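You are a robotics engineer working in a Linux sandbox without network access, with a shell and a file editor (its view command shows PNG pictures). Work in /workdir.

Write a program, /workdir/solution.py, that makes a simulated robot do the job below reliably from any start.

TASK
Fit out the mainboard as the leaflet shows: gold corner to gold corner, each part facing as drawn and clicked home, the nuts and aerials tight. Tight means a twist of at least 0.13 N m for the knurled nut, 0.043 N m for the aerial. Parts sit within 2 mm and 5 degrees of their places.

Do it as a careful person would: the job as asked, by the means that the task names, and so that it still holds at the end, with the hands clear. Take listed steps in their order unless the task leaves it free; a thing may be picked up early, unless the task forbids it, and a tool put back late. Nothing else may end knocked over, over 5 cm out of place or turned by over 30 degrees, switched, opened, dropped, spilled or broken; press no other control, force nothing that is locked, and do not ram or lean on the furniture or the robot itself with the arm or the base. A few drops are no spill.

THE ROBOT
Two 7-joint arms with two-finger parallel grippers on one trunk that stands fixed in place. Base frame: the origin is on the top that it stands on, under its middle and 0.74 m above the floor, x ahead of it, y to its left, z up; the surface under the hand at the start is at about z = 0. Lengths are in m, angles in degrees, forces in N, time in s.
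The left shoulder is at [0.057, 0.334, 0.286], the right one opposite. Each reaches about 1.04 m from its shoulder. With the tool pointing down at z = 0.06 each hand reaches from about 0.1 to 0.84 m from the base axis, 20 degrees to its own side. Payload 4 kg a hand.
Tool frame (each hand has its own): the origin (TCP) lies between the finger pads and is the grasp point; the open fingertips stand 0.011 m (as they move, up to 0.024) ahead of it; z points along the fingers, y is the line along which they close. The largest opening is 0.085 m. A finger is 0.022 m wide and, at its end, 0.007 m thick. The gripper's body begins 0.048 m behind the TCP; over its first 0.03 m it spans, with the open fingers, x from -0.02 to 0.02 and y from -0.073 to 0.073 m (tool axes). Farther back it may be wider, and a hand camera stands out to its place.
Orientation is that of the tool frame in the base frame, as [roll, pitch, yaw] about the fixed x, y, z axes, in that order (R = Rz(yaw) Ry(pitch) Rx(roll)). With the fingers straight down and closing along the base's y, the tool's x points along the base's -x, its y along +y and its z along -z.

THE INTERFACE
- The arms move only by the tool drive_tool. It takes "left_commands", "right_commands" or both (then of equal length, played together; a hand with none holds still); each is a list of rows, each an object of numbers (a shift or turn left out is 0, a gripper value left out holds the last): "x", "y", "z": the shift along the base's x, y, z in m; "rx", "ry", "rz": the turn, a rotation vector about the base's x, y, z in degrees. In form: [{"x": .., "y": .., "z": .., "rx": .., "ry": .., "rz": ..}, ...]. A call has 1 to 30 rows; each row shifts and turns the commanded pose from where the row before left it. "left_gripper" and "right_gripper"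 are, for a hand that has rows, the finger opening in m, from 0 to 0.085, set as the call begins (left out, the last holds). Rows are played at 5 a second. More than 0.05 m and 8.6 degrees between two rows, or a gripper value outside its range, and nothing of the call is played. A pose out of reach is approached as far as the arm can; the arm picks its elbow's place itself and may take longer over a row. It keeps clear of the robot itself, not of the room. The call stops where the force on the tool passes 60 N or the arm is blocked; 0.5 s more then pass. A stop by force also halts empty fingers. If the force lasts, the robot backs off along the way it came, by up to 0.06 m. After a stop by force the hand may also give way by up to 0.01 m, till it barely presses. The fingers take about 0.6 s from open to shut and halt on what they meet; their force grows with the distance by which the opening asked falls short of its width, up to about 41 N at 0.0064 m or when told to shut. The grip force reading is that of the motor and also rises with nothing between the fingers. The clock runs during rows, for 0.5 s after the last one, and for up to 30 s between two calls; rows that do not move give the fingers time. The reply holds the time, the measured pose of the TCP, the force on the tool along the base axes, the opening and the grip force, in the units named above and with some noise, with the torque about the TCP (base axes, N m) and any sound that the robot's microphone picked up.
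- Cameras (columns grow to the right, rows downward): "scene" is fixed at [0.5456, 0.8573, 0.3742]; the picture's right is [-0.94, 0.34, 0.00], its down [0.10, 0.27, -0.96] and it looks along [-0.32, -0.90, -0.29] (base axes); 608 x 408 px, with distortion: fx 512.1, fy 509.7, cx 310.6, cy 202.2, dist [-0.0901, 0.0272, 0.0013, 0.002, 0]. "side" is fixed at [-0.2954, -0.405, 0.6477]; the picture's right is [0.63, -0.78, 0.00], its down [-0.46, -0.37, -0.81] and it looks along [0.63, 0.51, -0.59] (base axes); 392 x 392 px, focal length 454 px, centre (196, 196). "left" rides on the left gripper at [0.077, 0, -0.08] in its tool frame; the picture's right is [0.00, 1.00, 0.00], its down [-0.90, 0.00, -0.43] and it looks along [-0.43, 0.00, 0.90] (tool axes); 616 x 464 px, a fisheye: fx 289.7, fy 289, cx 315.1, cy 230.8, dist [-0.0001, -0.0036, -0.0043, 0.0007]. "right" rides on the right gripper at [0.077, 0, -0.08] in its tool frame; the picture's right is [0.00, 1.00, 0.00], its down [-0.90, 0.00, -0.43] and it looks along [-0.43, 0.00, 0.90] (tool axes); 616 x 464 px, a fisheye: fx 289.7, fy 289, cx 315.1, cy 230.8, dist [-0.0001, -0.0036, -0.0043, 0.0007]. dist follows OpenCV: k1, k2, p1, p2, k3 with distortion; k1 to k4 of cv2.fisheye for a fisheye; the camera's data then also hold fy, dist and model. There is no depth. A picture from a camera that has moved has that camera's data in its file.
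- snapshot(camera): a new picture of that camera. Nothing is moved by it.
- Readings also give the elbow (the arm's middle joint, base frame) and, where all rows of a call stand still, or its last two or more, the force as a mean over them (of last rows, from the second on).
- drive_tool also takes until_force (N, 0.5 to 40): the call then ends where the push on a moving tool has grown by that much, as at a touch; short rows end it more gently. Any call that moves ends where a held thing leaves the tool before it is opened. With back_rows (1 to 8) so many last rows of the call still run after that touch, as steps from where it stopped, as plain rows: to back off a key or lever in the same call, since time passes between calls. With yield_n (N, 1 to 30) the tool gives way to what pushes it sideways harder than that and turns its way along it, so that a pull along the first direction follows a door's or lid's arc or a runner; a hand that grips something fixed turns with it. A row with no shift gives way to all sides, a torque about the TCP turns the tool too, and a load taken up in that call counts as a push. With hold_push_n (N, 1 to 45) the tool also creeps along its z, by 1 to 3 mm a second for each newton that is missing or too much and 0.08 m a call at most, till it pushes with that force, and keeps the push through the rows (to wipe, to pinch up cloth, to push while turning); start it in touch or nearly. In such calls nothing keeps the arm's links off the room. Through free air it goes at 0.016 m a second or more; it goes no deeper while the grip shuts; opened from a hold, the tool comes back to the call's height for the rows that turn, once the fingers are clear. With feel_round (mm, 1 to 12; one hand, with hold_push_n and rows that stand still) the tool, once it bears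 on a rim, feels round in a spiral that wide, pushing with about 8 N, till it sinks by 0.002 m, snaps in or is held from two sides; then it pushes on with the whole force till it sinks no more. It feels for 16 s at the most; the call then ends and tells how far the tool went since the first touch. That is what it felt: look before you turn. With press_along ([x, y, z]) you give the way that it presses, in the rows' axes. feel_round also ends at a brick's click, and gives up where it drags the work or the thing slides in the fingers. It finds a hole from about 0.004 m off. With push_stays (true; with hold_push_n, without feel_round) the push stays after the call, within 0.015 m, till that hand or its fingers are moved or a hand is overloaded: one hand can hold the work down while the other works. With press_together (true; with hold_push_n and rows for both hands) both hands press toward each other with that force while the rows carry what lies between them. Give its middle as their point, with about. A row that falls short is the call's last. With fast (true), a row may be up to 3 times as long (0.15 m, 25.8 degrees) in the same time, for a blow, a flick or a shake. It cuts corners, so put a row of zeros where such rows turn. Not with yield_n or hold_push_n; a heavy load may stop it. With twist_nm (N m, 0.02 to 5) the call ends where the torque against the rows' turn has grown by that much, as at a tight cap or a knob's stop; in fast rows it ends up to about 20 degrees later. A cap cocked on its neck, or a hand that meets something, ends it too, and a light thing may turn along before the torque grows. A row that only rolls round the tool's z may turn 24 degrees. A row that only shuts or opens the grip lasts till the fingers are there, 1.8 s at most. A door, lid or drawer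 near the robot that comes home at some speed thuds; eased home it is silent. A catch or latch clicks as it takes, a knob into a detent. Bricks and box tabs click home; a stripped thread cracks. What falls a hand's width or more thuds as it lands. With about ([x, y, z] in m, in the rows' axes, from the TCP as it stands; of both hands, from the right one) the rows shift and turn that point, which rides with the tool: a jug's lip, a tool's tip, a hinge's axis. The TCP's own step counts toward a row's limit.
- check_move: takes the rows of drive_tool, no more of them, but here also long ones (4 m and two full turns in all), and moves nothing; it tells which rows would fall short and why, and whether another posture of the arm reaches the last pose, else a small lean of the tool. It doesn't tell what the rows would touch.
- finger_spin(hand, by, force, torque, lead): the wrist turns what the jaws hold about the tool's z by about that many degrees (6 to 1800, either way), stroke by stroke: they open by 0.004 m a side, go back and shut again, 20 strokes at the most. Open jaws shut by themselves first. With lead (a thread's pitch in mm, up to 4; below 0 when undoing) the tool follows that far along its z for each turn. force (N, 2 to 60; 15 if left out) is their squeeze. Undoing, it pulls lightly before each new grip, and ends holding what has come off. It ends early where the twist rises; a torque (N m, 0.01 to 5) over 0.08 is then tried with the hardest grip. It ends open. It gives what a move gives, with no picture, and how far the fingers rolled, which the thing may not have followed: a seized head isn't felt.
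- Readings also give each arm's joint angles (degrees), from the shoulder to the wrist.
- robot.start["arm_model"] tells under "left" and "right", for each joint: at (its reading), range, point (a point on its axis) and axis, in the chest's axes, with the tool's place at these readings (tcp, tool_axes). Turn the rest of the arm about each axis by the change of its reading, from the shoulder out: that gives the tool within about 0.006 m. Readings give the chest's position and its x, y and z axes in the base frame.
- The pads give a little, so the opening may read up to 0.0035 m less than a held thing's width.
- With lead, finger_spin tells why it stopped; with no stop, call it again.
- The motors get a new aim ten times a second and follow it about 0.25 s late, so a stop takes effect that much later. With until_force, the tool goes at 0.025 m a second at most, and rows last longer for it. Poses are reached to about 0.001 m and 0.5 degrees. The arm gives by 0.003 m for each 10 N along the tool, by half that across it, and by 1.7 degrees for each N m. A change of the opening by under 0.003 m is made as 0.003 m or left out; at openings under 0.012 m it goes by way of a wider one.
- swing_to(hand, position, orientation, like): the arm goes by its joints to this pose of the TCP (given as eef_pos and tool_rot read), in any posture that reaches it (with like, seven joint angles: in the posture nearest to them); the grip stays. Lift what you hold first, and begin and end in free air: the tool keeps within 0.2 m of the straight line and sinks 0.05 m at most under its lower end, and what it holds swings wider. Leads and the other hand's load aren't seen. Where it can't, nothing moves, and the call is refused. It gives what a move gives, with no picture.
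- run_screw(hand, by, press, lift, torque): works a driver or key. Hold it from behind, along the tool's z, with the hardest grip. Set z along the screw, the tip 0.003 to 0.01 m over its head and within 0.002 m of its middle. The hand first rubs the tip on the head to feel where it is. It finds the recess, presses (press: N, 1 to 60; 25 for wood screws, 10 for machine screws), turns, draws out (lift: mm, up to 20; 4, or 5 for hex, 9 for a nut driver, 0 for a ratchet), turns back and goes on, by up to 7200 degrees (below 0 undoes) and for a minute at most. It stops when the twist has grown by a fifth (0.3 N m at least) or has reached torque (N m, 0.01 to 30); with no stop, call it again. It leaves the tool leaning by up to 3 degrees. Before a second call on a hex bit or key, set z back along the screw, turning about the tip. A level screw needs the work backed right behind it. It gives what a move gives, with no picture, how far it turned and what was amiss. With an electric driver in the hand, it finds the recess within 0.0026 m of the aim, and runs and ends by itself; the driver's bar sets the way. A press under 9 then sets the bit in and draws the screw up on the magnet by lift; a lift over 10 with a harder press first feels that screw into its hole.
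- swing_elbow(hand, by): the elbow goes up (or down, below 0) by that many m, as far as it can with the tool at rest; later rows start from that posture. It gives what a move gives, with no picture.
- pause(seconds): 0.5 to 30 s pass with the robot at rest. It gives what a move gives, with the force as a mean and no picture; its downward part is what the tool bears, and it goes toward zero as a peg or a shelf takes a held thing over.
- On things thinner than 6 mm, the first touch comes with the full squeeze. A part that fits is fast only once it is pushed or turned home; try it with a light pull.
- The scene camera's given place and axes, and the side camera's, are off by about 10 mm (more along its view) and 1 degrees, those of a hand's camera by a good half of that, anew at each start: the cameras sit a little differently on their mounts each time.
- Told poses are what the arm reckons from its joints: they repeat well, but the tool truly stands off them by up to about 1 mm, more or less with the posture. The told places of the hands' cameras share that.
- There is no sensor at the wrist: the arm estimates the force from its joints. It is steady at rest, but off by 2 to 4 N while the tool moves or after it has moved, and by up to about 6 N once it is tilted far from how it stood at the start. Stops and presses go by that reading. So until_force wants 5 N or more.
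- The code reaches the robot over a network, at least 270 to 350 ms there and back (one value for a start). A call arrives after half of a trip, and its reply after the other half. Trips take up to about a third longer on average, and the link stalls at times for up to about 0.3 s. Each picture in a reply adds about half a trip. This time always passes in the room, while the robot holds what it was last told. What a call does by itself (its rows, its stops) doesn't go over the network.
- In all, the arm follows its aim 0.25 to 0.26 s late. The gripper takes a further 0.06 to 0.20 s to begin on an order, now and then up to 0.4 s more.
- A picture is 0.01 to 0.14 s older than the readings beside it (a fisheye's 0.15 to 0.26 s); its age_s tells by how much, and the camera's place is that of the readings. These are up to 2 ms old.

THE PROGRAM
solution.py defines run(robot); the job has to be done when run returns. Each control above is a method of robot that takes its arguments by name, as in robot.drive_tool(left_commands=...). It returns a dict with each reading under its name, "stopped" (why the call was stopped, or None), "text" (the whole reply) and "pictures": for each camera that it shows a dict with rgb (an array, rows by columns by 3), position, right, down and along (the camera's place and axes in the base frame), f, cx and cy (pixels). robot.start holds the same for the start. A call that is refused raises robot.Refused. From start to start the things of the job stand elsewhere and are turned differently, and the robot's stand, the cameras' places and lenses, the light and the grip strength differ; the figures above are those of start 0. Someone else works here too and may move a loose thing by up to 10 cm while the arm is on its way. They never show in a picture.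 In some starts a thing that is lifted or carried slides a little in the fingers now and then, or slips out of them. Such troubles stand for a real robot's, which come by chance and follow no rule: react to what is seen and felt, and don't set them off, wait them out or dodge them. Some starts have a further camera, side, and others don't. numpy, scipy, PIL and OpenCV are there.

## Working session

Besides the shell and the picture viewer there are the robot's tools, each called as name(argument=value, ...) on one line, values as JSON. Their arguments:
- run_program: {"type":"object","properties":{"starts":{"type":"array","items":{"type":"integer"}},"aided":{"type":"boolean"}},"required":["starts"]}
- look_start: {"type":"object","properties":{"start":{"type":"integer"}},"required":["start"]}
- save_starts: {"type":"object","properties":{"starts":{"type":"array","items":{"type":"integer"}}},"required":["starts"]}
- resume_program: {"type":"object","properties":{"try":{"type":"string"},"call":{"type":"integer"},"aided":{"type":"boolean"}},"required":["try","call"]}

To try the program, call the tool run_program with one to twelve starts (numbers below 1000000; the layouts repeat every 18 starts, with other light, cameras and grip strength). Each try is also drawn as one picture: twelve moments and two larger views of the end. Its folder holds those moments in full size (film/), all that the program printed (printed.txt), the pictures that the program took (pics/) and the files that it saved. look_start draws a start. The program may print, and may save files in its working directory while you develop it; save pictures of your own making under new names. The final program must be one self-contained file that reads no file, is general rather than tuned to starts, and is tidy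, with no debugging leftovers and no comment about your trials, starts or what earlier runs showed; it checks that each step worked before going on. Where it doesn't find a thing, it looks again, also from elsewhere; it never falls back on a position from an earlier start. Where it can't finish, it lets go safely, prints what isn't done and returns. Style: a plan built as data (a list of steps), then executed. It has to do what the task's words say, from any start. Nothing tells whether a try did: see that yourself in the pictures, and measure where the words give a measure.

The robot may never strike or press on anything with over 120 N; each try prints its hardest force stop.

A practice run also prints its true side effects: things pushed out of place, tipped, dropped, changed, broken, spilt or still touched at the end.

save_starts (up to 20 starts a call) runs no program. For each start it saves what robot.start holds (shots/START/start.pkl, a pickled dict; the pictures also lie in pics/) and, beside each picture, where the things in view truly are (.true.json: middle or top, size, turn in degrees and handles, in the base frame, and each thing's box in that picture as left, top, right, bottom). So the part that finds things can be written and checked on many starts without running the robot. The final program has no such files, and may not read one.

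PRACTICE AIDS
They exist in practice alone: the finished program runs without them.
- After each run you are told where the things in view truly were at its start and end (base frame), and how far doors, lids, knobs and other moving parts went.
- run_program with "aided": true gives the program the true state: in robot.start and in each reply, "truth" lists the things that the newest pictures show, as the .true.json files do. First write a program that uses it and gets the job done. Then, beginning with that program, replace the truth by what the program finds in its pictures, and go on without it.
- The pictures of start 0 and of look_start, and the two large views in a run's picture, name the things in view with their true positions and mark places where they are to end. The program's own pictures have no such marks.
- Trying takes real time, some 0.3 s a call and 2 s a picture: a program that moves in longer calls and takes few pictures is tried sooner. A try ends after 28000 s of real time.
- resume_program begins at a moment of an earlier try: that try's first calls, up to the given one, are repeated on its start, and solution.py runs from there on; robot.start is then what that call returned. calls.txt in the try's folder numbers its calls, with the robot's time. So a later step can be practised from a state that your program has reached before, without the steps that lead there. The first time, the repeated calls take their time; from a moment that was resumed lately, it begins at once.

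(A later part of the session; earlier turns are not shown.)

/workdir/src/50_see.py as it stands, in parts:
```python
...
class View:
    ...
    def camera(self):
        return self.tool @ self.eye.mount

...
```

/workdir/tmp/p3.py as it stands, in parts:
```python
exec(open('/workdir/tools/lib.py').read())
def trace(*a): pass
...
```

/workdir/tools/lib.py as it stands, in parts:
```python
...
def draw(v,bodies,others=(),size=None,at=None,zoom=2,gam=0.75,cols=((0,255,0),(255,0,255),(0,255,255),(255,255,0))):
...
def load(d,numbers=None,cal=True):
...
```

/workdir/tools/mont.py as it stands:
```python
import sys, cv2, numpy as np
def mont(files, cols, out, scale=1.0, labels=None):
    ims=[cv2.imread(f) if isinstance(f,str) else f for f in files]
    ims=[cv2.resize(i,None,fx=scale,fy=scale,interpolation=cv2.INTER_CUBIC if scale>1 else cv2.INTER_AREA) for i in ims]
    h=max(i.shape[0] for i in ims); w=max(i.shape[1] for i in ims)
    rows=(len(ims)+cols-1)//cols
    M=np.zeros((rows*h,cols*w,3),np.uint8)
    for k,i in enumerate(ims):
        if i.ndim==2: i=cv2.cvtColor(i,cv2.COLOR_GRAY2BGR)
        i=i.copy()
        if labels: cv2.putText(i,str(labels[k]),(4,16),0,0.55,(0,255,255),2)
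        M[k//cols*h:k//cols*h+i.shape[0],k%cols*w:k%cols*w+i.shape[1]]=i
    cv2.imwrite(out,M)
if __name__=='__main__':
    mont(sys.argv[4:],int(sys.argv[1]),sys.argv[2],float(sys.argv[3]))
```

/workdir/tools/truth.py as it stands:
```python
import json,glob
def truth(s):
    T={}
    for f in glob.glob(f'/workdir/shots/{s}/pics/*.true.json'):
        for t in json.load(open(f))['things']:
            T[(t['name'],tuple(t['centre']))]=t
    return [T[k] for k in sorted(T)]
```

run_program(starts=[8,18,21,22,19,20], aided=true)

```text
start 8: the program ran to its end; ended at 2197 s after 845 calls; force stops 0; side effects: none; picture: runs/024_start8/film.png
truly, at the start (base frame, m): mainboard test stand middle [0.317, -0.003, 0.021], turned -93.0 degrees; processor middle [0.468, -0.081, 0.021], turned -90.0 degrees; heat sink middle [0.391, -0.252, 0.019], turned -5.0 degrees; memory module middle [0.293, 0.174, 0.023], turned -90.0 degrees; memory module middle [0.293, 0.216, 0.023], turned -90.0 degrees; graphics card middle [0.462, 0.023, 0.04], turned -90.0 degrees; power module middle [0.411, 0.343, 0.005], turned 158.0 degrees; solid-state drive middle [0.273, 0.26, 0.056], turned -90.0 degrees; boot stick middle [0.359, 0.258, 0.027], turned -90.0 degrees; small fan middle [0.121, -0.05, 0.008], turned -122.0 degrees; knurled nut middle [0.297, -0.18, 0.01], turned 60.0 degrees; aerial middle [0.443, 0.22, 0.041], turned -90.0 degrees; knurled nut middle [0.117, -0.172, 0.01], turned -152.0 degrees; aerial middle [0.418, 0.264, 0.041], turned -90.0 degrees; mainboard leaflet middle [0.615, -0.023, 0.133], turned -91.0 degrees; display module middle [0.426, 0.43, 0.007], turned -90.0 degrees
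truly, at the end (base frame, m): mainboard test stand middle [0.317, -0.003, 0.021], turned -93.0 degrees; processor middle [0.337, 0.059, 0.025], turned -93.0 degrees; heat sink middle [0.336, 0.058, 0.047], turned 87.0 degrees; memory module middle [0.329, -0.003, 0.037], turned -93.0 degrees; memory module middle [0.328, -0.028, 0.037], turned -93.0 degrees; graphics card middle [0.241, 0.055, 0.054], turned -93.0 degrees; power module middle [0.349, -0.067, 0.039], turned 87.0 degrees; solid-state drive middle [0.351, -0.115, 0.06], turned -93.0 degrees; boot stick middle [0.256, -0.11, 0.043], turned -94.0 degrees; small fan middle [0.336, 0.058, 0.067], turned -93.0 degrees; knurled nut middle [0.278, 0.062, 0.047], turned 61.0 degrees; aerial middle [0.311, 0.112, 0.069], turned 34.0 degrees; knurled nut middle [0.394, 0.055, 0.047], turned -177.0 degrees; aerial middle [0.385, 0.108, 0.069], turned 60.0 degrees; transformer middle [0.363, 0.537, 0.019], turned -90.0 degrees; relay middle [0.298, 0.547, 0.01], turned -90.0 degrees
power module: it is no longer where it was
All parts are fitted.

start 18: the program ran to its end; ended at 2533 s after 994 calls; force stops 0; side effects: none; picture: runs/024_start18/film.png
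truly, at the start (base frame, m): mainboard test stand middle [0.195, 0.044, 0.021], turned -91.0 degrees; processor middle [0.468, 0.019, 0.021], turned -90.0 degrees; heat sink middle [0.372, -0.003, 0.019], turned 158.0 degrees; memory module middle [0.293, 0.274, 0.023], turned -90.0 degrees; memory module middle [0.293, 0.316, 0.023], turned -90.0 degrees; graphics card middle [0.462, 0.123, 0.04], turned -90.0 degrees; power module middle [0.383, 0.178, 0.005], turned 85.0 degrees; solid-state drive middle [0.273, 0.36, 0.056], turned -90.0 degrees; boot stick middle [0.359, 0.358, 0.027], turned -90.0 degrees; small fan middle [0.459, -0.171, 0.008], turned 109.0 degrees; knurled nut middle [0.04, -0.084, 0.01], turned 131.0 degrees; aerial middle [0.443, 0.32, 0.041], turned -90.0 degrees; knurled nut middle [0.221, -0.162, 0.01], turned 42.0 degrees; aerial middle [0.418, 0.364, 0.041], turned -90.0 degrees; mainboard leaflet middle [0.614, 0.097, 0.133], turned -91.0 degrees; torn diaphragm middle [0.328, -0.258, 0.007], turned -90.0 degrees
truly, at the end (base frame, m): mainboard test stand middle [0.197, 0.043, 0.021], turned -92.0 degrees; processor middle [0.214, 0.105, 0.025], turned -92.0 degrees; heat sink middle [0.214, 0.105, 0.047], turned -92.0 degrees; memory module middle [0.209, 0.043, 0.037], turned -92.0 degrees; memory module middle [0.208, 0.018, 0.037], turned -92.0 degrees; graphics card middle [0.119, 0.099, 0.054], turned -92.0 degrees; power module middle [0.23, -0.02, 0.039], turned 89.0 degrees; solid-state drive middle [0.234, -0.068, 0.06], turned -91.0 degrees; boot stick middle [0.139, -0.065, 0.043], turned -92.0 degrees; small fan middle [0.214, 0.105, 0.067], turned 88.0 degrees; knurled nut middle [0.272, 0.103, 0.047],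 turned 146.0 degrees; aerial middle [0.188, 0.158, 0.069], turned 65.0 degrees; knurled nut middle [0.156, 0.107, 0.047], turned 11.0 degrees; aerial middle [0.331, 0.03, 0.006], turned 88.0 degrees; air valve middle [0.298, 0.535, 0.018], turned -90.0 degrees; small pump middle [0.363, 0.535, 0.018], turned -90.0 degrees
aerial: the right arm was stopped on its way: stopped in row 8 (right hand): the held thing left the tool; the commanded pose is now the measured one
aerial: no hand can take it
aerial: no hand can take it
aerial: no hand can take it
aerial: no hand can take it
aerial: no hand can take it
aerial: no hand can take it
aerial: no hand can take it
Not done: aerial

start 21: the program ran to its end; ended at 2204 s after 866 calls; force stops 0; side effects: none; picture: runs/024_start21/film.png
truly, at the start (base frame, m): mainboard test stand middle [0.303, -0.06, 0.021], turned -91.0 degrees; processor middle [0.47, -0.133, 0.021], turned -95.0 degrees; heat sink middle [0.087, -0.155, 0.019], turned 169.0 degrees; memory module middle [0.293, 0.124, 0.023], turned -90.0 degrees; memory module middle [0.293, 0.166, 0.023], turned -90.0 degrees; graphics card middle [0.462, -0.027, 0.04], turned -90.0 degrees; power module middle [0.344, 0.267, 0.005], turned -107.0 degrees; solid-state drive middle [0.273, 0.21, 0.056], turned -90.0 degrees; boot stick middle [0.359, 0.208, 0.027], turned -90.0 degrees; small fan middle [0.283, -0.252, 0.008], turned 71.0 degrees; knurled nut middle [0.442, -0.216, 0.01], turned 119.0 degrees; aerial middle [0.443, 0.17, 0.041], turned -90.0 degrees; knurled nut middle [0.159, -0.007, 0.01], turned -84.0 degrees; aerial middle [0.418, 0.214, 0.041], turned -90.0 degrees; mainboard leaflet middle [0.622,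 -0.059, 0.133], turned -89.0 degrees; timer knob middle [0.298, 0.327, 0.007], turned -90.0 degrees
truly, at the end (base frame, m): mainboard test stand middle [0.302, -0.059, 0.021], turned -91.0 degrees; processor middle [0.319, 0.003, 0.025], turned -91.0 degrees; heat sink middle [0.319, 0.002, 0.047], turned 89.0 degrees; memory module middle [0.314, -0.059, 0.037], turned -91.0 degrees; memory module middle [0.314, -0.084, 0.037], turned -91.0 degrees; graphics card middle [0.224, -0.005, 0.054], turned -90.0 degrees; power module middle [0.337, -0.122, 0.039], turned 89.0 degrees; solid-state drive middle [0.341, -0.169, 0.06], turned -90.0 degrees; boot stick middle [0.246, -0.168, 0.043], turned -89.0 degrees; small fan middle [0.319, 0.002, 0.067], turned 0.0 degrees; knurled nut middle [0.261, 0.003, 0.047], turned 151.0 degrees; aerial middle [0.365, 0.054, 0.069], turned 70.0 degrees; knurled nut middle [0.377, 0.002, 0.047], turned -58.0 degrees; aerial middle [0.291, 0.055, 0.069], turned -148.0 degrees; transformer middle [0.363, 0.487, 0.019], turned -90.0 degrees; relay middle [0.298, 0.497, 0.01], turned -90.0 degrees
knurled nut: it is no longer where it was
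All parts are fitted.

start 22: the program ran to its end; ended at 2064 s after 806 calls; force stops 0; side effects: none; picture: runs/024_start22/film.png
truly, at the start (base frame, m): mainboard test stand middle [0.275, -0.004, 0.021], turned -92.0 degrees; processor middle [0.468, -0.081, 0.021], turned -90.0 degrees; heat sink middle [0.284, -0.242, 0.019], turned -93.0 degrees; memory module middle [0.293, 0.174, 0.023], turned -90.0 degrees; memory module middle [0.293, 0.216, 0.023], turned -90.0 degrees; graphics card middle [0.462, 0.023, 0.04], turned -90.0 degrees; power module middle [0.487, 0.341, 0.005], turned 119.0 degrees; solid-state drive middle [0.273, 0.26, 0.056], turned -90.0 degrees; boot stick middle [0.359, 0.258, 0.027], turned -90.0 degrees; small fan middle [0.41, -0.218, 0.008], turned 126.0 degrees; knurled nut middle [0.492, -0.282, 0.01], turned -165.0 degrees; aerial middle [0.443, 0.22, 0.041], turned -90.0 degrees; knurled nut middle [0.144, -0.201, 0.01], turned -44.0 degrees; aerial middle [0.418, 0.264, 0.041], turned -90.0 degrees; display module middle [0.426, 0.43, 0.007], turned -90.0 degrees; small pump middle [0.363, 0.435, 0.018], turned -90.0 degrees
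truly, at the end (base frame, m): mainboard test stand middle [0.275, -0.004, 0.021], turned -91.0 degrees; processor middle [0.293, 0.057, 0.025], turned -92.0 degrees; heat sink middle [0.293, 0.058, 0.047], turned -91.0 degrees; memory module middle [0.287, -0.005, 0.037], turned -91.0 degrees; memory module middle [0.286, -0.03, 0.037], turned -91.0 degrees; graphics card middle [0.198, 0.051, 0.054], turned -91.0 degrees; power module middle [0.308, -0.068, 0.039], turned 89.0 degrees; solid-state drive middle [0.312, -0.115, 0.06], turned -92.0 degrees; boot stick middle [0.217, -0.113, 0.043], turned -90.0 degrees; small fan middle [0.293, 0.058, 0.067], turned -1.0 degrees; knurled nut middle [0.234, 0.059, 0.047], turned 124.0 degrees; aerial middle [0.266, 0.11, 0.069], turned -27.0 degrees; knurled nut middle [0.35, 0.056, 0.047], turned -175.0 degrees; aerial middle [0.34, 0.108, 0.069], turned -100.0 degrees; transformer middle [0.363, 0.537, 0.019], turned -90.0 degrees; relay middle [0.298, 0.547, 0.01], turned -90.0 degrees
All parts are fitted.

start 19: the program ran to its end; ended at 1766 s after 688 calls; force stops 0; side effects: none; picture: runs/024_start19/film.png
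truly, at the start (base frame, m): mainboard test stand middle [0.254, -0.07, 0.021], turned 19.0 degrees; processor middle [0.468, -0.131, 0.021], turned -90.0 degrees; heat sink middle [0.203, -0.264, 0.019], turned -93.0 degrees; memory module middle [0.293, 0.124, 0.023], turned -90.0 degrees; memory module middle [0.293, 0.166, 0.023], turned -90.0 degrees; graphics card middle [0.462, -0.027, 0.04], turned -90.0 degrees; power module middle [0.482, 0.242, 0.009], turned 90.0 degrees; solid-state drive middle [0.273, 0.21, 0.056], turned -90.0 degrees; boot stick middle [0.359, 0.208, 0.027], turned -90.0 degrees; small fan middle [0.465, -0.193, 0.008], turned -23.0 degrees; knurled nut middle [0.457, -0.303, 0.01], turned 119.0 degrees; aerial middle [0.443, 0.17, 0.041], turned -90.0 degrees; knurled nut middle [0.401, -0.308, 0.01], turned -97.0 degrees; aerial middle [0.418, 0.214, 0.041], turned -90.0 degrees; mainboard leaflet middle [0.622, -0.06, 0.133], turned -90.0 degrees; torn diaphragm middle [0.328, -0.408, 0.007], turned -90.0 degrees
truly, at the end (base frame, m): mainboard test stand middle [0.254, -0.07, 0.021], turned 19.0 degrees; processor middle [0.19, -0.075, 0.025], turned 19.0 degrees; heat sink middle [0.191, -0.075, 0.047], turned -162.0 degrees; memory module middle [0.25, -0.059, 0.037], turned 19.0 degrees; memory module middle [0.274, -0.051, 0.037], turned 19.0 degrees; graphics card middle [0.462, -0.027, 0.04], turned -90.0 degrees; power module middle [0.408, -0.257, 0.019], turned -180.0 degrees; solid-state drive middle [0.273, 0.21, 0.056], turned -90.0 degrees; boot stick middle [0.359, 0.208, 0.027], turned -90.0 degrees; small fan middle [0.191, -0.075, 0.067], turned -72.0 degrees; knurled nut middle [0.209, -0.13, 0.047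], turned 65.0 degrees; aerial middle [0.443, 0.17, 0.041], turned -90.0 degrees; knurled nut middle [0.172, -0.02, 0.047], turned -58.0 degrees; aerial middle [0.418, 0.214, 0.041], turned -90.0 degrees; transformer middle [0.363, 0.487, 0.019], turned -90.0 degrees; relay middle [0.298, 0.497, 0.01], turned -90.0 degrees
knurled nut: it is no longer where it was
power module: it is not to be seen in the fingers as it should be
power module: it is not to be seen in the fingers as it should be
power module: it is not to be seen in the fingers as it should be
power module: it is not to be seen in the fingers as it should be
power module: it is not to be seen in the fingers as it should be
power module: it is not to be seen in the fingers as it should be
power module: it is no longer where it was
Not done: power module, graphics card, drive, boot stick, aerial, aerial

start 20: the program ran to its end; ended at 2077 s after 794 calls; force stops 0; side effects: none; picture: runs/024_start20/film.png
truly, at the start (base frame, m): mainboard test stand middle [0.307, 0.047, 0.021], turned -95.0 degrees; processor middle [0.468, -0.031, 0.021], turned -90.0 degrees; heat sink middle [0.387, -0.2, 0.019], turned 35.0 degrees; memory module middle [0.293, 0.224, 0.023], turned -90.0 degrees; memory module middle [0.293, 0.266, 0.023], turned -90.0 degrees; graphics card middle [0.462, 0.073, 0.04], turned -90.0 degrees; power module middle [0.52, 0.354, 0.005], turned -93.0 degrees; solid-state drive middle [0.273, 0.31, 0.056], turned -90.0 degrees; boot stick middle [0.359, 0.308, 0.027], turned -90.0 degrees; small fan middle [0.118, -0.189, 0.008], turned -114.0 degrees; knurled nut middle [0.189, -0.144, 0.01], turned -148.0 degrees; aerial middle [0.443, 0.27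, 0.041], turned -90.0 degrees; knurled nut middle [0.145, -0.022, 0.01], turned -100.0 degrees; aerial middle [0.418, 0.314, 0.041], turned -90.0 degrees; mainboard leaflet middle [0.615, 0.034, 0.133], turned -91.0 degrees; display module middle [0.426, 0.48, 0.007], turned -90.0 degrees
truly, at the end (base frame, m): mainboard test stand middle [0.307, 0.047, 0.021], turned -95.0 degrees; processor middle [0.328, 0.108, 0.025], turned -94.0 degrees; heat sink middle [0.328, 0.108, 0.047], turned 86.0 degrees; memory module middle [0.319, 0.047, 0.037], turned -95.0 degrees; memory module middle [0.317, 0.022, 0.037], turned -95.0 degrees; graphics card middle [0.233, 0.107, 0.054], turned -94.0 degrees; power module middle [0.337, -0.018, 0.039], turned 86.0 degrees; solid-state drive middle [0.338, -0.065, 0.06], turned -95.0 degrees; boot stick middle [0.244, -0.058, 0.043], turned -94.0 degrees; small fan middle [0.328, 0.108, 0.067], turned -95.0 degrees; knurled nut middle [0.27, 0.113, 0.047], turned 120.0 degrees; aerial middle [0.378, 0.156, 0.069], turned 115.0 degrees; knurled nut middle [0.386, 0.103, 0.047], turned 56.0 degrees; aerial middle [0.304, 0.162, 0.069], turned -126.0 degrees; transformer middle [0.363, 0.587, 0.019], turned -90.0 degrees; air filter middle [0.298, 0.54, 0.01], turned -90.0 degrees
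All parts are fitted.
```

View /workdir/runs/024_start8/film.png

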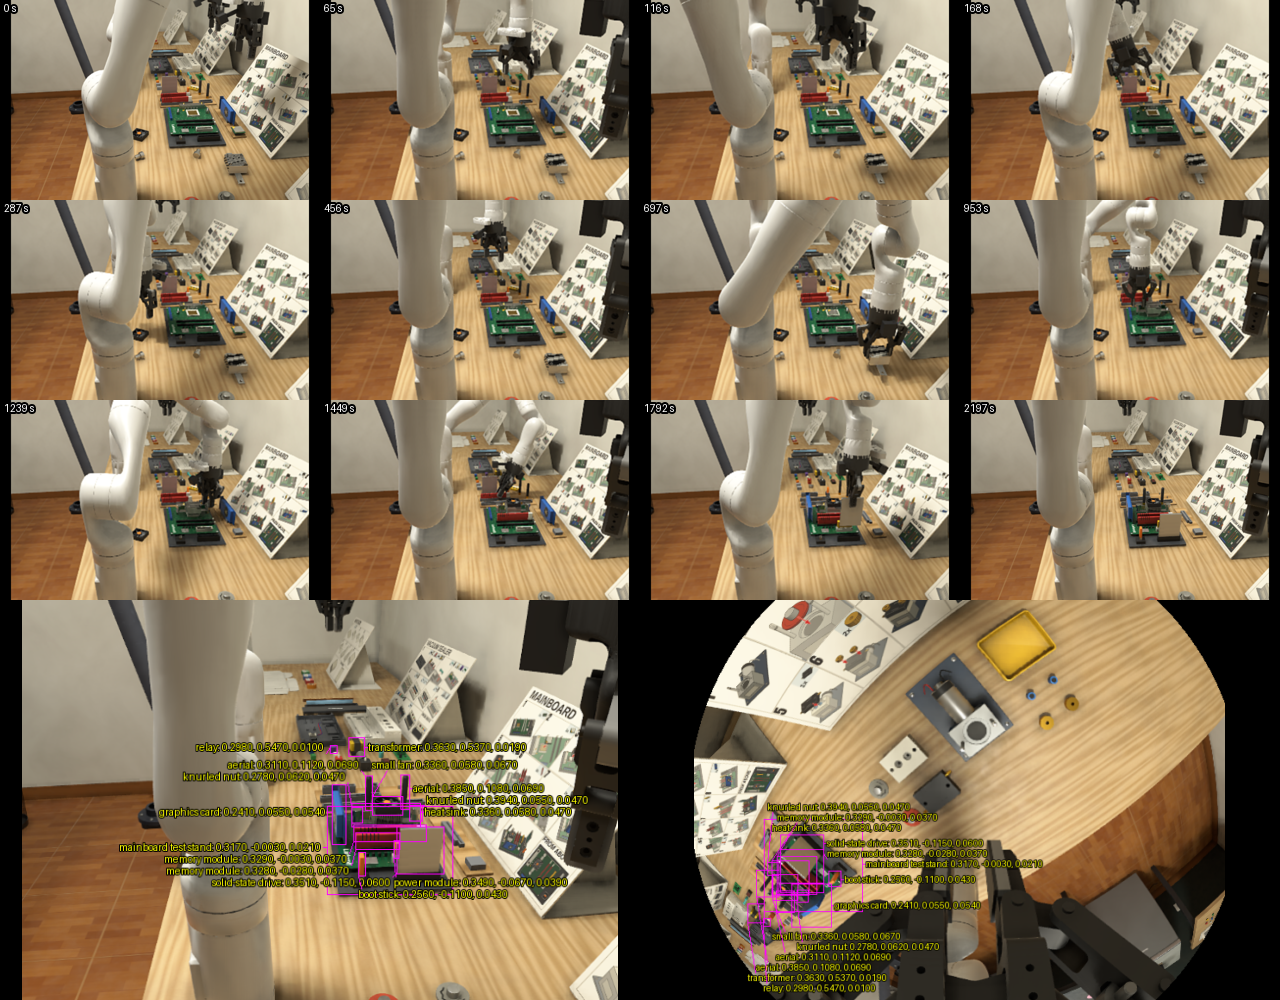

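```bash
cd /workdir; grep -v '^    \|^  look' runs/024_start8/log.txt | sed -n '/STEP.*memory/,$p' | cut -c1-200; ls tmp/*leaf* 2>/dev/null
```

```text
STEP Step(kind='memory module', seat=(0, 12, 20), action='click', amount=30)
PICK memory module 1.3 1.2 left 23 [0.29 0.17 0.05] [ 0. -0. -1.] fit
FIT hover memory module v68 s0.67 o0.56 c0.80 at [293. 175.  22.] err [-0.3  0.6 -0.8] yaw -0 tilt 0/2
FIT held 0.67 [0.67 0.62 0.56 0.53 0.47 0.45 0.62] d[ 0.24  0.02 -0.77  0.01  0.28  0.12] memory module v69 s0.67 o0.57 c0.79 at [329.  -3.  83.] err [0.1 0.1 0.1] yaw -0 tilt 0/0
BOARD v69 s0.56 [-0.28  0.2   0.1  -0.03 -0.03 -0.03]
FIT held 0.68 [0.68 0.62 0.54 0.52 0.49 0.47 0.61] d[ 0.14  0.02 -0.29 -0.1   0.38 -0.02] memory module v70 s0.68 o0.58 c0.79 at [330.  -3.  54.] err [ 0.7 -0.5  0.2] yaw -0 tilt 1/0
BOARD v70 s0.56 [ 0.19 -0.    0.1   0.07 -0.1  -0.03]
GAP 0.8
GAP -0.1
BOARD v71 s0.54 [-0.23 -0.13 -0.41 -0.05  0.03  0.02]
FIT home [ 0.39  0.5   0.37  0.86 -0.12  0.01] memory module v71 s0.80 o0.71 c0.90 at [329.  -3.  38.] err [ 0.2 -0.3  0.5] yaw -0 tilt 1/0
STEP Step(kind='memory module', seat=(25, 12, 20), action='click', amount=30)
PICK memory module 8.6 4.2 left 23 [0.32 0.22 0.05] [-0.45  0.   -0.89] fit
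FIT hover memory module v72 s0.72 o0.63 c0.82 at [293. 216.  22.] err [-0.2  0.4 -0.7] yaw -0 tilt 0/2
FIT held 0.62 [0.62 0.59 0.52 0.5  0.46 0.45 0.58] d[ 0.11  0.07  0.26  0.13 -0.1  -0.11] memory module v73 s0.62 o0.59 c0.64 at [327. -28.  82.] err [ 0.1  0.4 -1.2] yaw -0 tilt 0/0
BOARD v73 s0.61 [ 0.18 -0.12  0.21 -0.04  0.    0.05]
FIT held 0.64 [0.64 0.61 0.54 0.5  0.47 0.45 0.61] d[ 0.06  0.04 -0.06  0.16 -0.08 -0.08] memory module v74 s0.64 o0.62 c0.67 at [328. -28.  55.] err [ 0.   0.5 -1.3] yaw -0 tilt 0/0
BOARD v74 s0.61 [ 0.04  0.04 -0.01 -0.06  0.    0.04]
GAP 0.3
GAP -1.2
BOARD v75 s0.58 [ 0.13  0.13  0.02 -0.02  0.11 -0.06]
FIT home [-0.29  0.02 -0.16  1.5   0.42 -0.12] memory module v75 s0.63 o0.64 c0.63 at [327. -28.  37.] err [ 0.3 -0.1  0.2] yaw -0 tilt 2/0
STEP Step(kind='power module', seat=(63, 35, 20), action='click', amount=30)
PICK power module 4.5 0.0 left 67 [0.42 0.35 0.02] [-0.  0. -1.] pass
FIT hover power module v76 s0.03 o0.01 c0.11 at [411. 343.   6.] err [-74.4  19.9   0.5] yaw 162 tilt 90/90
TROUBLE it is no longer where it was
BOARD v77 s0.62 [ 0.01 -0.04 -0.1  -0.05  0.1   0.04]
FIND power module v[82, 83] guess 0.68 close 0.62 o0.52 c0.77 at [485. 323.   5.] err [-0.2 -0.2  0.1] yaw 15 tilt 87/90
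PICK power module 4.5 0.0 left 67 [0.49 0.33 0.02] [-0.  0. -1.] pass
FIT hover power module v84 s0.64 o0.58 c0.72 at [485. 323.   5.] err [-0.3 -0.3  0.1] yaw -135 tilt 90/90
MEETING -0.5 [ 0.    0.71 -0.71] [ 0.   -0.71 -0.71]
FIT held 0.49 [0.49 0.24 0.25 0.09 0.12 0.11 0.27] d[-0.37 -0.08  0.46 -0.    0.59  0.08] power module v86 s0.63 o0.55 c0.72 at [380. -13. 263.] err [ 0.1 -0.9  0.5] yaw -180 tilt 45/45
FIT taker [-0.01 -0.14 -0.01] power module v85 s0.55 o0.45 c0.66 at [380. -13. 263.] err [ 0.1 -1.1  0.5] yaw 180 tilt 46/45
FIT held 0.28 [0.28 0.25 0.2  0.18 0.18 0.14 0.26] d[-0.15  0.03 -1.16 -0.03 -0.06  0.03] power module v87 s0.28 o0.18 c0.42 at [348. -68.  90.] err [0.2 0.1 1.9] yaw 180 tilt 0/0
BOARD v87 s0.55 [ 0.04  0.14  0.69 -0.03 -0.07  0.16]
FIT held 0.27 [0.27 0.25 0.18 0.17 0.16 0.15 0.24] d[ 0.1   0.11 -0.47  0.    0.23  0.11] power module v88 s0.27 o0.19 c0.40 at [349. -67.  63.] err [ 0.1 -0.2  2.6] yaw -180 tilt 0/0
BOARD v88 s0.54 [-0.03 -0.28  0.13 -0.04 -0.07 -0.03]
GAP 8.0
GAP 0.9
BOARD v89 s0.54 [ 0.02  0.   -0.27  0.04 -0.02  0.01]
FIT home [ 1.23  0.4  -1.39 -0.16 -3.52  0.91] power module v89 s0.51 o0.30 c0.88 at [349. -67.  38.] err [ 1.1 -0.5 -0.5] yaw -179 tilt 4/0
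STEP Step(kind='graphics card', seat=(-53.4, -79.45, 20), action='click', amount=30)
PICK graphics card 0.6 0.5 left 30 [0.46 0.02 0.07] [-0.  0. -1.] fit
FIT hover graphics card v90 s0.67 o0.61 c0.72 at [462.  23.  39.] err [ 0.2  0.4 -0.9] yaw -0 tilt 0/0
FIT held 0.62 [0.62 0.57 0.46 0.46 0.42 0.37 0.57] d[ 0.46 -0.07 -0.22 -0.17 -0.16 -0.17] graphics card v91 s0.62 o0.59 c0.65 at [241.  55. 102.] err [ 0.5 -0.3 -1. ] yaw 0 tilt 0/1
BOARD v91 s0.52 [-0.27  0.29 -0.55 -0.05  0.02 -0.27]
FIT held 0.60 [0.6  0.57 0.5  0.44 0.42 0.34 0.57] d[ 0.15  0.04 -0.1  -0.04 -0.02  0.01] graphics card v92 s0.60 o0.56 c0.65 at [242.  55.  74.] err [-0.4  0.1 -0.2] yaw -0 tilt 0/0
BOARD v92 s0.54 [-0.24 -0.28  0.04 -0.04 -0.03  0.03]
GAP 0.6
GAP -0.6
BOARD v93 s0.56 [ 0.13  0.32  0.09 -0.07  0.02 -0.06]
FIT home [ 0.73  0.04 -1.45  0.26 -0.29  0.  ] graphics card v93 s0.60 o0.58 c0.62 at [242.  55.  53.] err [ 0.5 -0.1 -0.9] yaw -0 tilt 0/0
STEP Step(kind='drive', seat=(110, 40, 10), action='click', amount=30)
PICK drive 2.5 2.5 right 23 [0.27 0.26 0.1 ] [ 0. -0. -1.] fit
FIT hover drive v94 s0.50 o0.42 c0.60 at [273. 260.  55.] err [-0.4 -0.2 -0.5] yaw 0 tilt 0/0
FIT held 0.45 [0.44 0.37 0.37 0.35 0.34 0.32 0.45] d[ 0.06 -0.03 -2.31 -0.08  0.17  0.01] drive v95 s0.48 o0.33 c0.70 at [ 352. -114.  119.] err [-0.2  0.6  2.2] yaw -0 tilt 0/0
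BOARD v95 s0.55 [-0.05 -0.53  0.22  0.05  0.04  0.29]
FIT held 0.51 [0.51 0.47 0.35 0.34 0.33 0.28 0.42] d[ 0.21  0.04  1.6  -0.03  0.12 -0.03] drive v96 s0.51 o0.36 c0.72 at [ 352. -114.   87.] err [-0.3 -0.2  0.1] yaw 0 tilt 0/0
BOARD v96 s0.54 [ 0.47  0.08  0.28 -0.02 -0.    0.04]
GAP 0.6
GAP -0.7
BOARD v97 s0.53 [ 0.04  0.1  -0.09  0.05  0.03 -0.01]
FIT home [ 0.21  0.01 -0.4  -0.   -0.02  0.49] drive v97 s0.52 o0.41 c0.65 at [ 351. -115.   60.] err [0.3 0.2 0.5] yaw 1 tilt 0/0
STEP Step(kind='boot stick', seat=(110, -55, 22), action='click', amount=25)
PICK boot stick 1.4 0.3 left 33 [0.36 0.26 0.05] [-0.  0. -1.] fit
FIT hover boot stick v98 s0.51 o0.37 c0.72 at [359. 258.  26.] err [ 0.4  0.2 -0.7] yaw -1 tilt 0/2
FIT held 0.29 [0.29 0.19 0.19 0.18 0.18 0.18 0.24] d[-0.   -0.07  0.09  0.02  0.   -0.01] boot stick v99 s0.29 o0.18 c0.46 at [ 256. -110.   90.] err [ 1.1  0.5 -1.1] yaw 1 tilt 0/2
BOARD v99 s0.51 [-0.43  0.47  0.03  0.07 -0.   -0.15]
FIT held 0.35 [0.35 0.23 0.23 0.2  0.18 0.21 0.24] d[ 0.08 -0.1   0.05 -0.    0.35 -0.01] boot stick v100 s0.35 o0.28 c0.44 at [ 257. -108.   62.] err [ 1.5  0.5 -0.9] yaw 1 tilt 0/2
BOARD v100 s0.47 [ 0.12 -0.13  0.1   0.06  0.09  0.04]
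GAP -0.6
GAP -1.7
BOARD v101 s0.49 [ 0.07 -0.18 -0.25  0.06 -0.01 -0.03]
FIT home [ 0.26 -0.23 -2.33 -0.06 -0.18  0.01] boot stick v101 s0.43 o0.37 c0.51 at [ 256. -110.   41.] err [-0.   0.3 -1.8] yaw 1 tilt 0/0
STEP Step(kind='aerial', seat=(-114, -12, 33.6), action='screw', amount=0.06)
PICK aerial 0.0 0.0 left 28 [0.44 0.22 0.08] [-0.  0. -1.] fit
FIT hover aerial v102 s0.51 o0.44 c0.59 at [443. 220.  41.] err [ 0.3  0.2 -0.5] yaw 148 tilt 0/0
FIT held 0.46 [0.46 0.4  0.28 0.29 0.28 0.21 0.44] d[-0.18  0.13 -0.73 -0.03  0.08 -0.01] aerial v103 s0.46 o0.37 c0.58 at [311. 113. 119.] err [-0.2 -0.3  0.7] yaw 149 tilt 0/0
BOARD v103 s0.56 [-0.15 -0.06  0.38  0.04  0.11  0.04]
FIT held 0.43 [0.43 0.4  0.28 0.29 0.28 0.25 0.34] d[-0.08  0.04  0.08  0.06  0.07 -0.  ] aerial v104 s0.43 o0.31 c0.59 at [310. 111.  89.] err [-0.5 -0.5  0.5] yaw 148 tilt 0/0
BOARD v104 s0.59 [ 0.12  0.33 -0.16  0.01  0.    0.01]
GAP 1.5
GAP -1.2
GAP -1.7
GAP -2.0
BOARD v105 s0.60 [-0.31 -0.28 -0.43  0.02  0.06 -0.04]
FIT home [-0.5   0.03 -0.35  0.06  0.63  0.02] aerial v105 s0.59 o0.51 c0.68 at [311. 112.  69.] err [ 0.1 -0.   0. ] yaw 143 tilt 1/0
STEP Step(kind='aerial', seat=(-114, 62, 33.6), action='screw', amount=0.06)
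PICK aerial 0.0 0.0 left 28 [0.42 0.26 0.08] [ 0.  0. -1.] fit
FIT hover aerial v106 s0.39 o0.36 c0.43 at [418. 264.  41.] err [-0.1  0.2 -0.3] yaw -30 tilt 0/0
FIT held 0.50 [0.5  0.44 0.32 0.26 0.26 0.22 0.45] d[-0.18  0.12 -0.46 -0.01  0.14 -0.01] aerial v107 s0.50 o0.34 c0.73 at [385. 109. 118.] err [ 0.2  0.2 -0.2] yaw -30 tilt 0/0
BOARD v107 s0.54 [ 0.36 -0.06 -0.28 -0.02  0.02 -0.02]
FIT held 0.47 [0.47 0.42 0.41 0.33 0.33 0.32 0.4 ] d[-0.07  0.03 -0.08  0.08  0.21 -0.  ] aerial v108 s0.47 o0.29 c0.75 at [385. 108.  89.] err [0.1 0.1 0. ] yaw -30 tilt 0/0
BOARD v108 s0.59 [-0.04  0.09 -0.23 -0.03  0.05 -0.02]
GAP 2.0
GAP 0.3
GAP -0.5
GAP -0.8
BOARD v109 s0.53 [ 0.26  0.43  0.29 -0.02  0.    0.08]
FIT home [ 0.43  0.57 -0.17  0.48 -0.39  0.02] aerial v109 s0.60 o0.51 c0.72 at [385. 108.  69.] err [ 0.4 -0.3  0.3] yaw -33 tilt 1/0
```

```bash
cd /workdir && ls -t tmp/*.png | tail -80 | xargs -n1 basename | tr '\n' ' '; echo; ls runs | tr '\n' ' '; ls runs/002*/ runs/003*/ | head -40
```

```text
a.png m.png 
002_start0 003_start8 004_start8 005_start8 006_start8 007_start8 008_start8 009_start8 010_start8 011_start8 012_start8 013_start8 014_start0 014_start1 014_start10 014_start11 014_start12 014_start2 014_start3 014_start4 014_start5 014_start6 014_start7 014_start9 015_start8 016_start8 017_start18 018_start19 018_start20 018_start21 018_start22 018_start23 018_start24 018_start25 018_start26 018_start27 019_start28 019_start29 019_start30 019_start31 019_start32 019_start33 019_start34 019_start35 020_start1000 020_start36 020_start37 020_start39 020_start41 020_start44 020_start49 020_start54321 021_start54 021_start55 021_start57 021_start64 022_start21 022_start22 022_start8 023_start18 023_start21 023_start22 023_start8 024_start18 024_start19 024_start20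 024_start21 024_start22 024_start8 runs/002_start0/:
L0.pkl
L1.pkl
L10.pkl
L11.pkl
L2.pkl
L3.pkl
L4.pkl
L5.pkl
L6.pkl
L7.pkl
L8.pkl
L9.pkl
calls.txt
film
film.png
pics
printed.txt
solution.py

runs/003_start8/:
B0.pkl
B1.pkl
B10.pkl
B11.pkl
B2.pkl
B3.pkl
B4.pkl
B5.pkl
B6.pkl
B7.pkl
B8.pkl
B9.pkl
C0.pkl
C1.pkl
C10.pkl
C11.pkl
C2.pkl
C3.pkl
C4.pkl
```

```bash
cd /workdir && cat > tmp/l1.py <<'EOF'
exec(open('/workdir/tools/lib.py').read())
ims=[]
for k in range(12):
    d=pickle.load(open(f'/workdir/runs/002_start0/L{k}.pkl','rb'))
    p=d['pic'] if 'pic' in d else d
    ims.append(cv2.putText(np.ascontiguousarray(p['rgb'][...,::-1]),str(k),(20,60),0,2,(0,0,255),3))
im=np.vstack([np.hstack(ims[i:i+4]) for i in (0,4,8)])
cv2.imwrite('/workdir/tmp/a.png',cv2.resize(im,None,fx=.6,fy=.6,interpolation=cv2.INTER_AREA))
EOF
python3 tmp/l1.py
```

```text
(no output)
```

View /workdir/tmp/a.png

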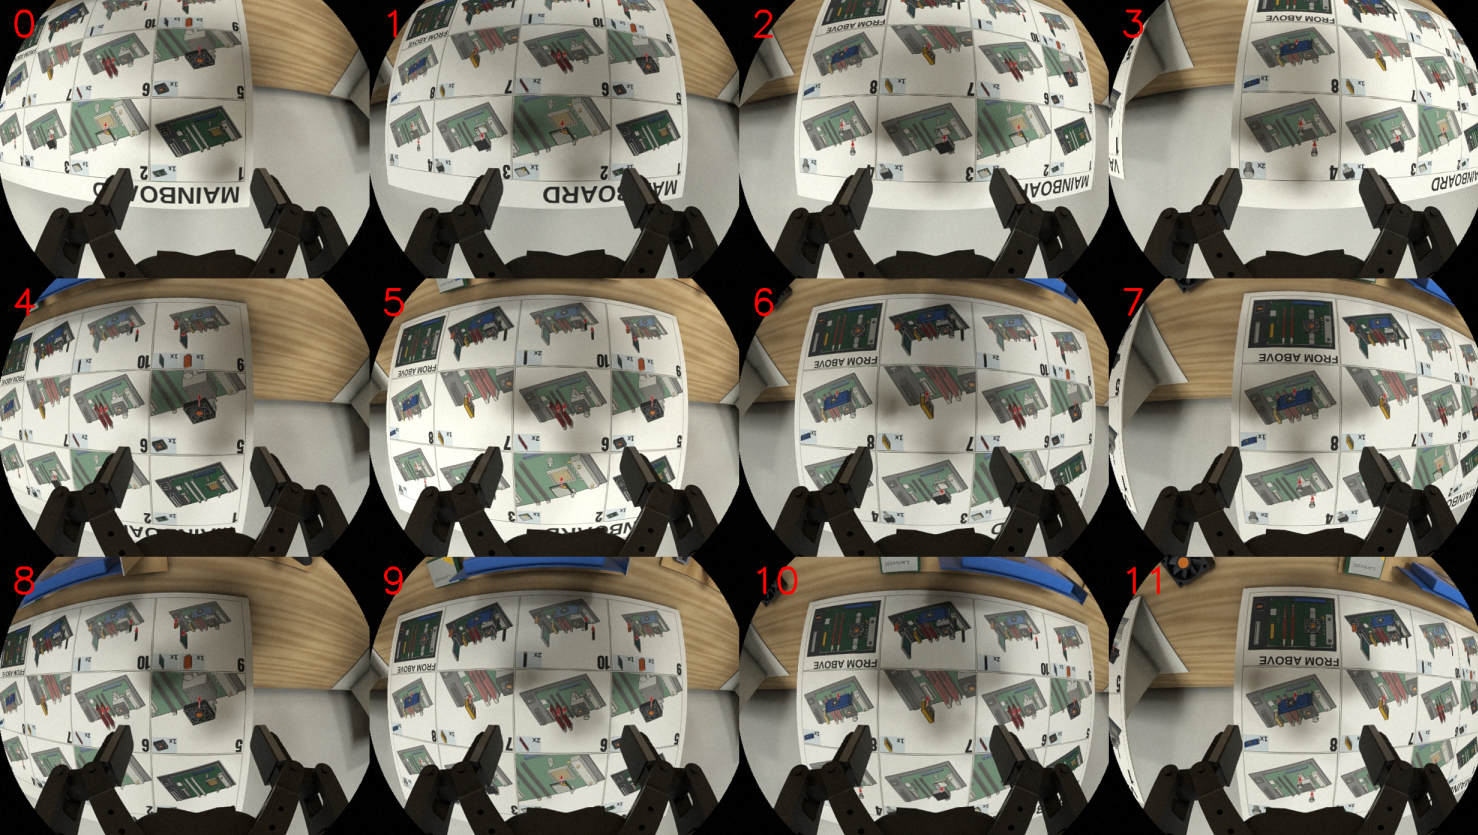

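```bash
cd /workdir && cat > tmp/l1.py <<'EOF'
exec(open('/workdir/tools/lib.py').read())
def P(k):
    d=pickle.load(open(f'/workdir/runs/002_start0/L{k}.pkl','rb')); p=d['pic'] if 'pic' in d else d
    return np.ascontiguousarray(p['rgb'][...,::-1])
def crop(k,cx,cy,w,h,z):
    im=P(k)[cy-h//2:cy+h//2,cx-w//2:cx+w//2]
    im=(255*(im/im.max())**0.8).astype(np.uint8)
    return cv2.resize(im[::-1,::-1],None,fx=z,fy=z,interpolation=cv2.INTER_CUBIC)
a=crop(6,335,212,140,110,5); b=crop(7,310,75,180,110,5)[:, 100:800]
c=crop(6,318,85,140,110,5); d=crop(7,305,200,140,110,5)
cv2.imwrite('/workdir/tmp/a.png',np.vstack([np.hstack([a,b]),np.hstack([c,d])]))
EOF
python3 tmp/l1.py
```

```text
(no output)
```

View /workdir/tmp/a.png

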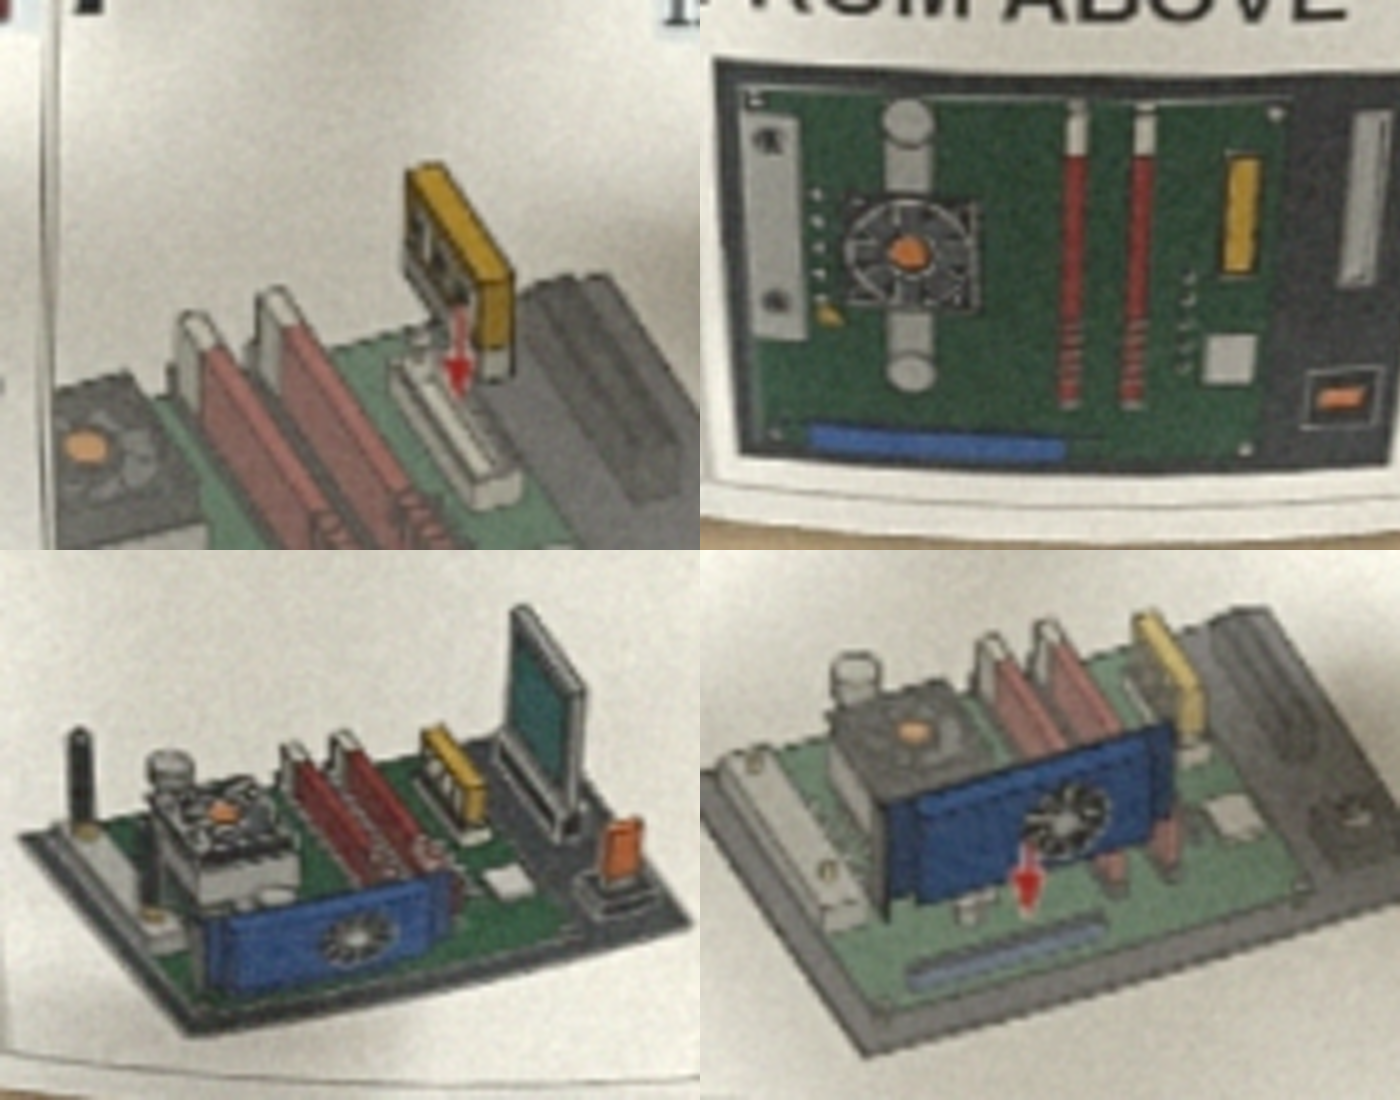

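```bash
cd /workdir && cat > tmp/l2.py <<'EOF'
exec(open('/workdir/tools/lib.py').read())
d='/workdir/runs/024_start8'
ims=[]
for v in load(d,[82,84,85,86,87,88,89,90,91,93,95,97]):
    t=[t for t in v.truth if t['name']=='power module']
    if not t: ims.append(np.zeros((360,360,3),np.uint8)); continue
    c=np.array(t[0]['centre']); dist=np.linalg.norm(c-v.camera[:3,3])
    size=int(np.clip(0.085/dist*290,40,240)); 
    im=draw(v,[],size=size,at=c,zoom=360/size)
    im=cv2.resize(im,(360,360)); cv2.putText(im,f"{v.number} y{t[0]['yaw']}",(5,25),0,.8,(0,0,255),2); ims.append(im)
cv2.imwrite('/workdir/tmp/a.png',np.vstack([np.hstack(ims[i:i+4]) for i in (0,4,8)]))
print(t)
EOF
python3 tmp/l2.py
```

```text
[{'name': 'power module', 'centre': [0.349, -0.067, 0.039], 'size': [0.01, 0.051, 0.038], 'yaw': 87.0, 'tilt': 0, 'foot_top_z': [0.02, 0.058]}]
```

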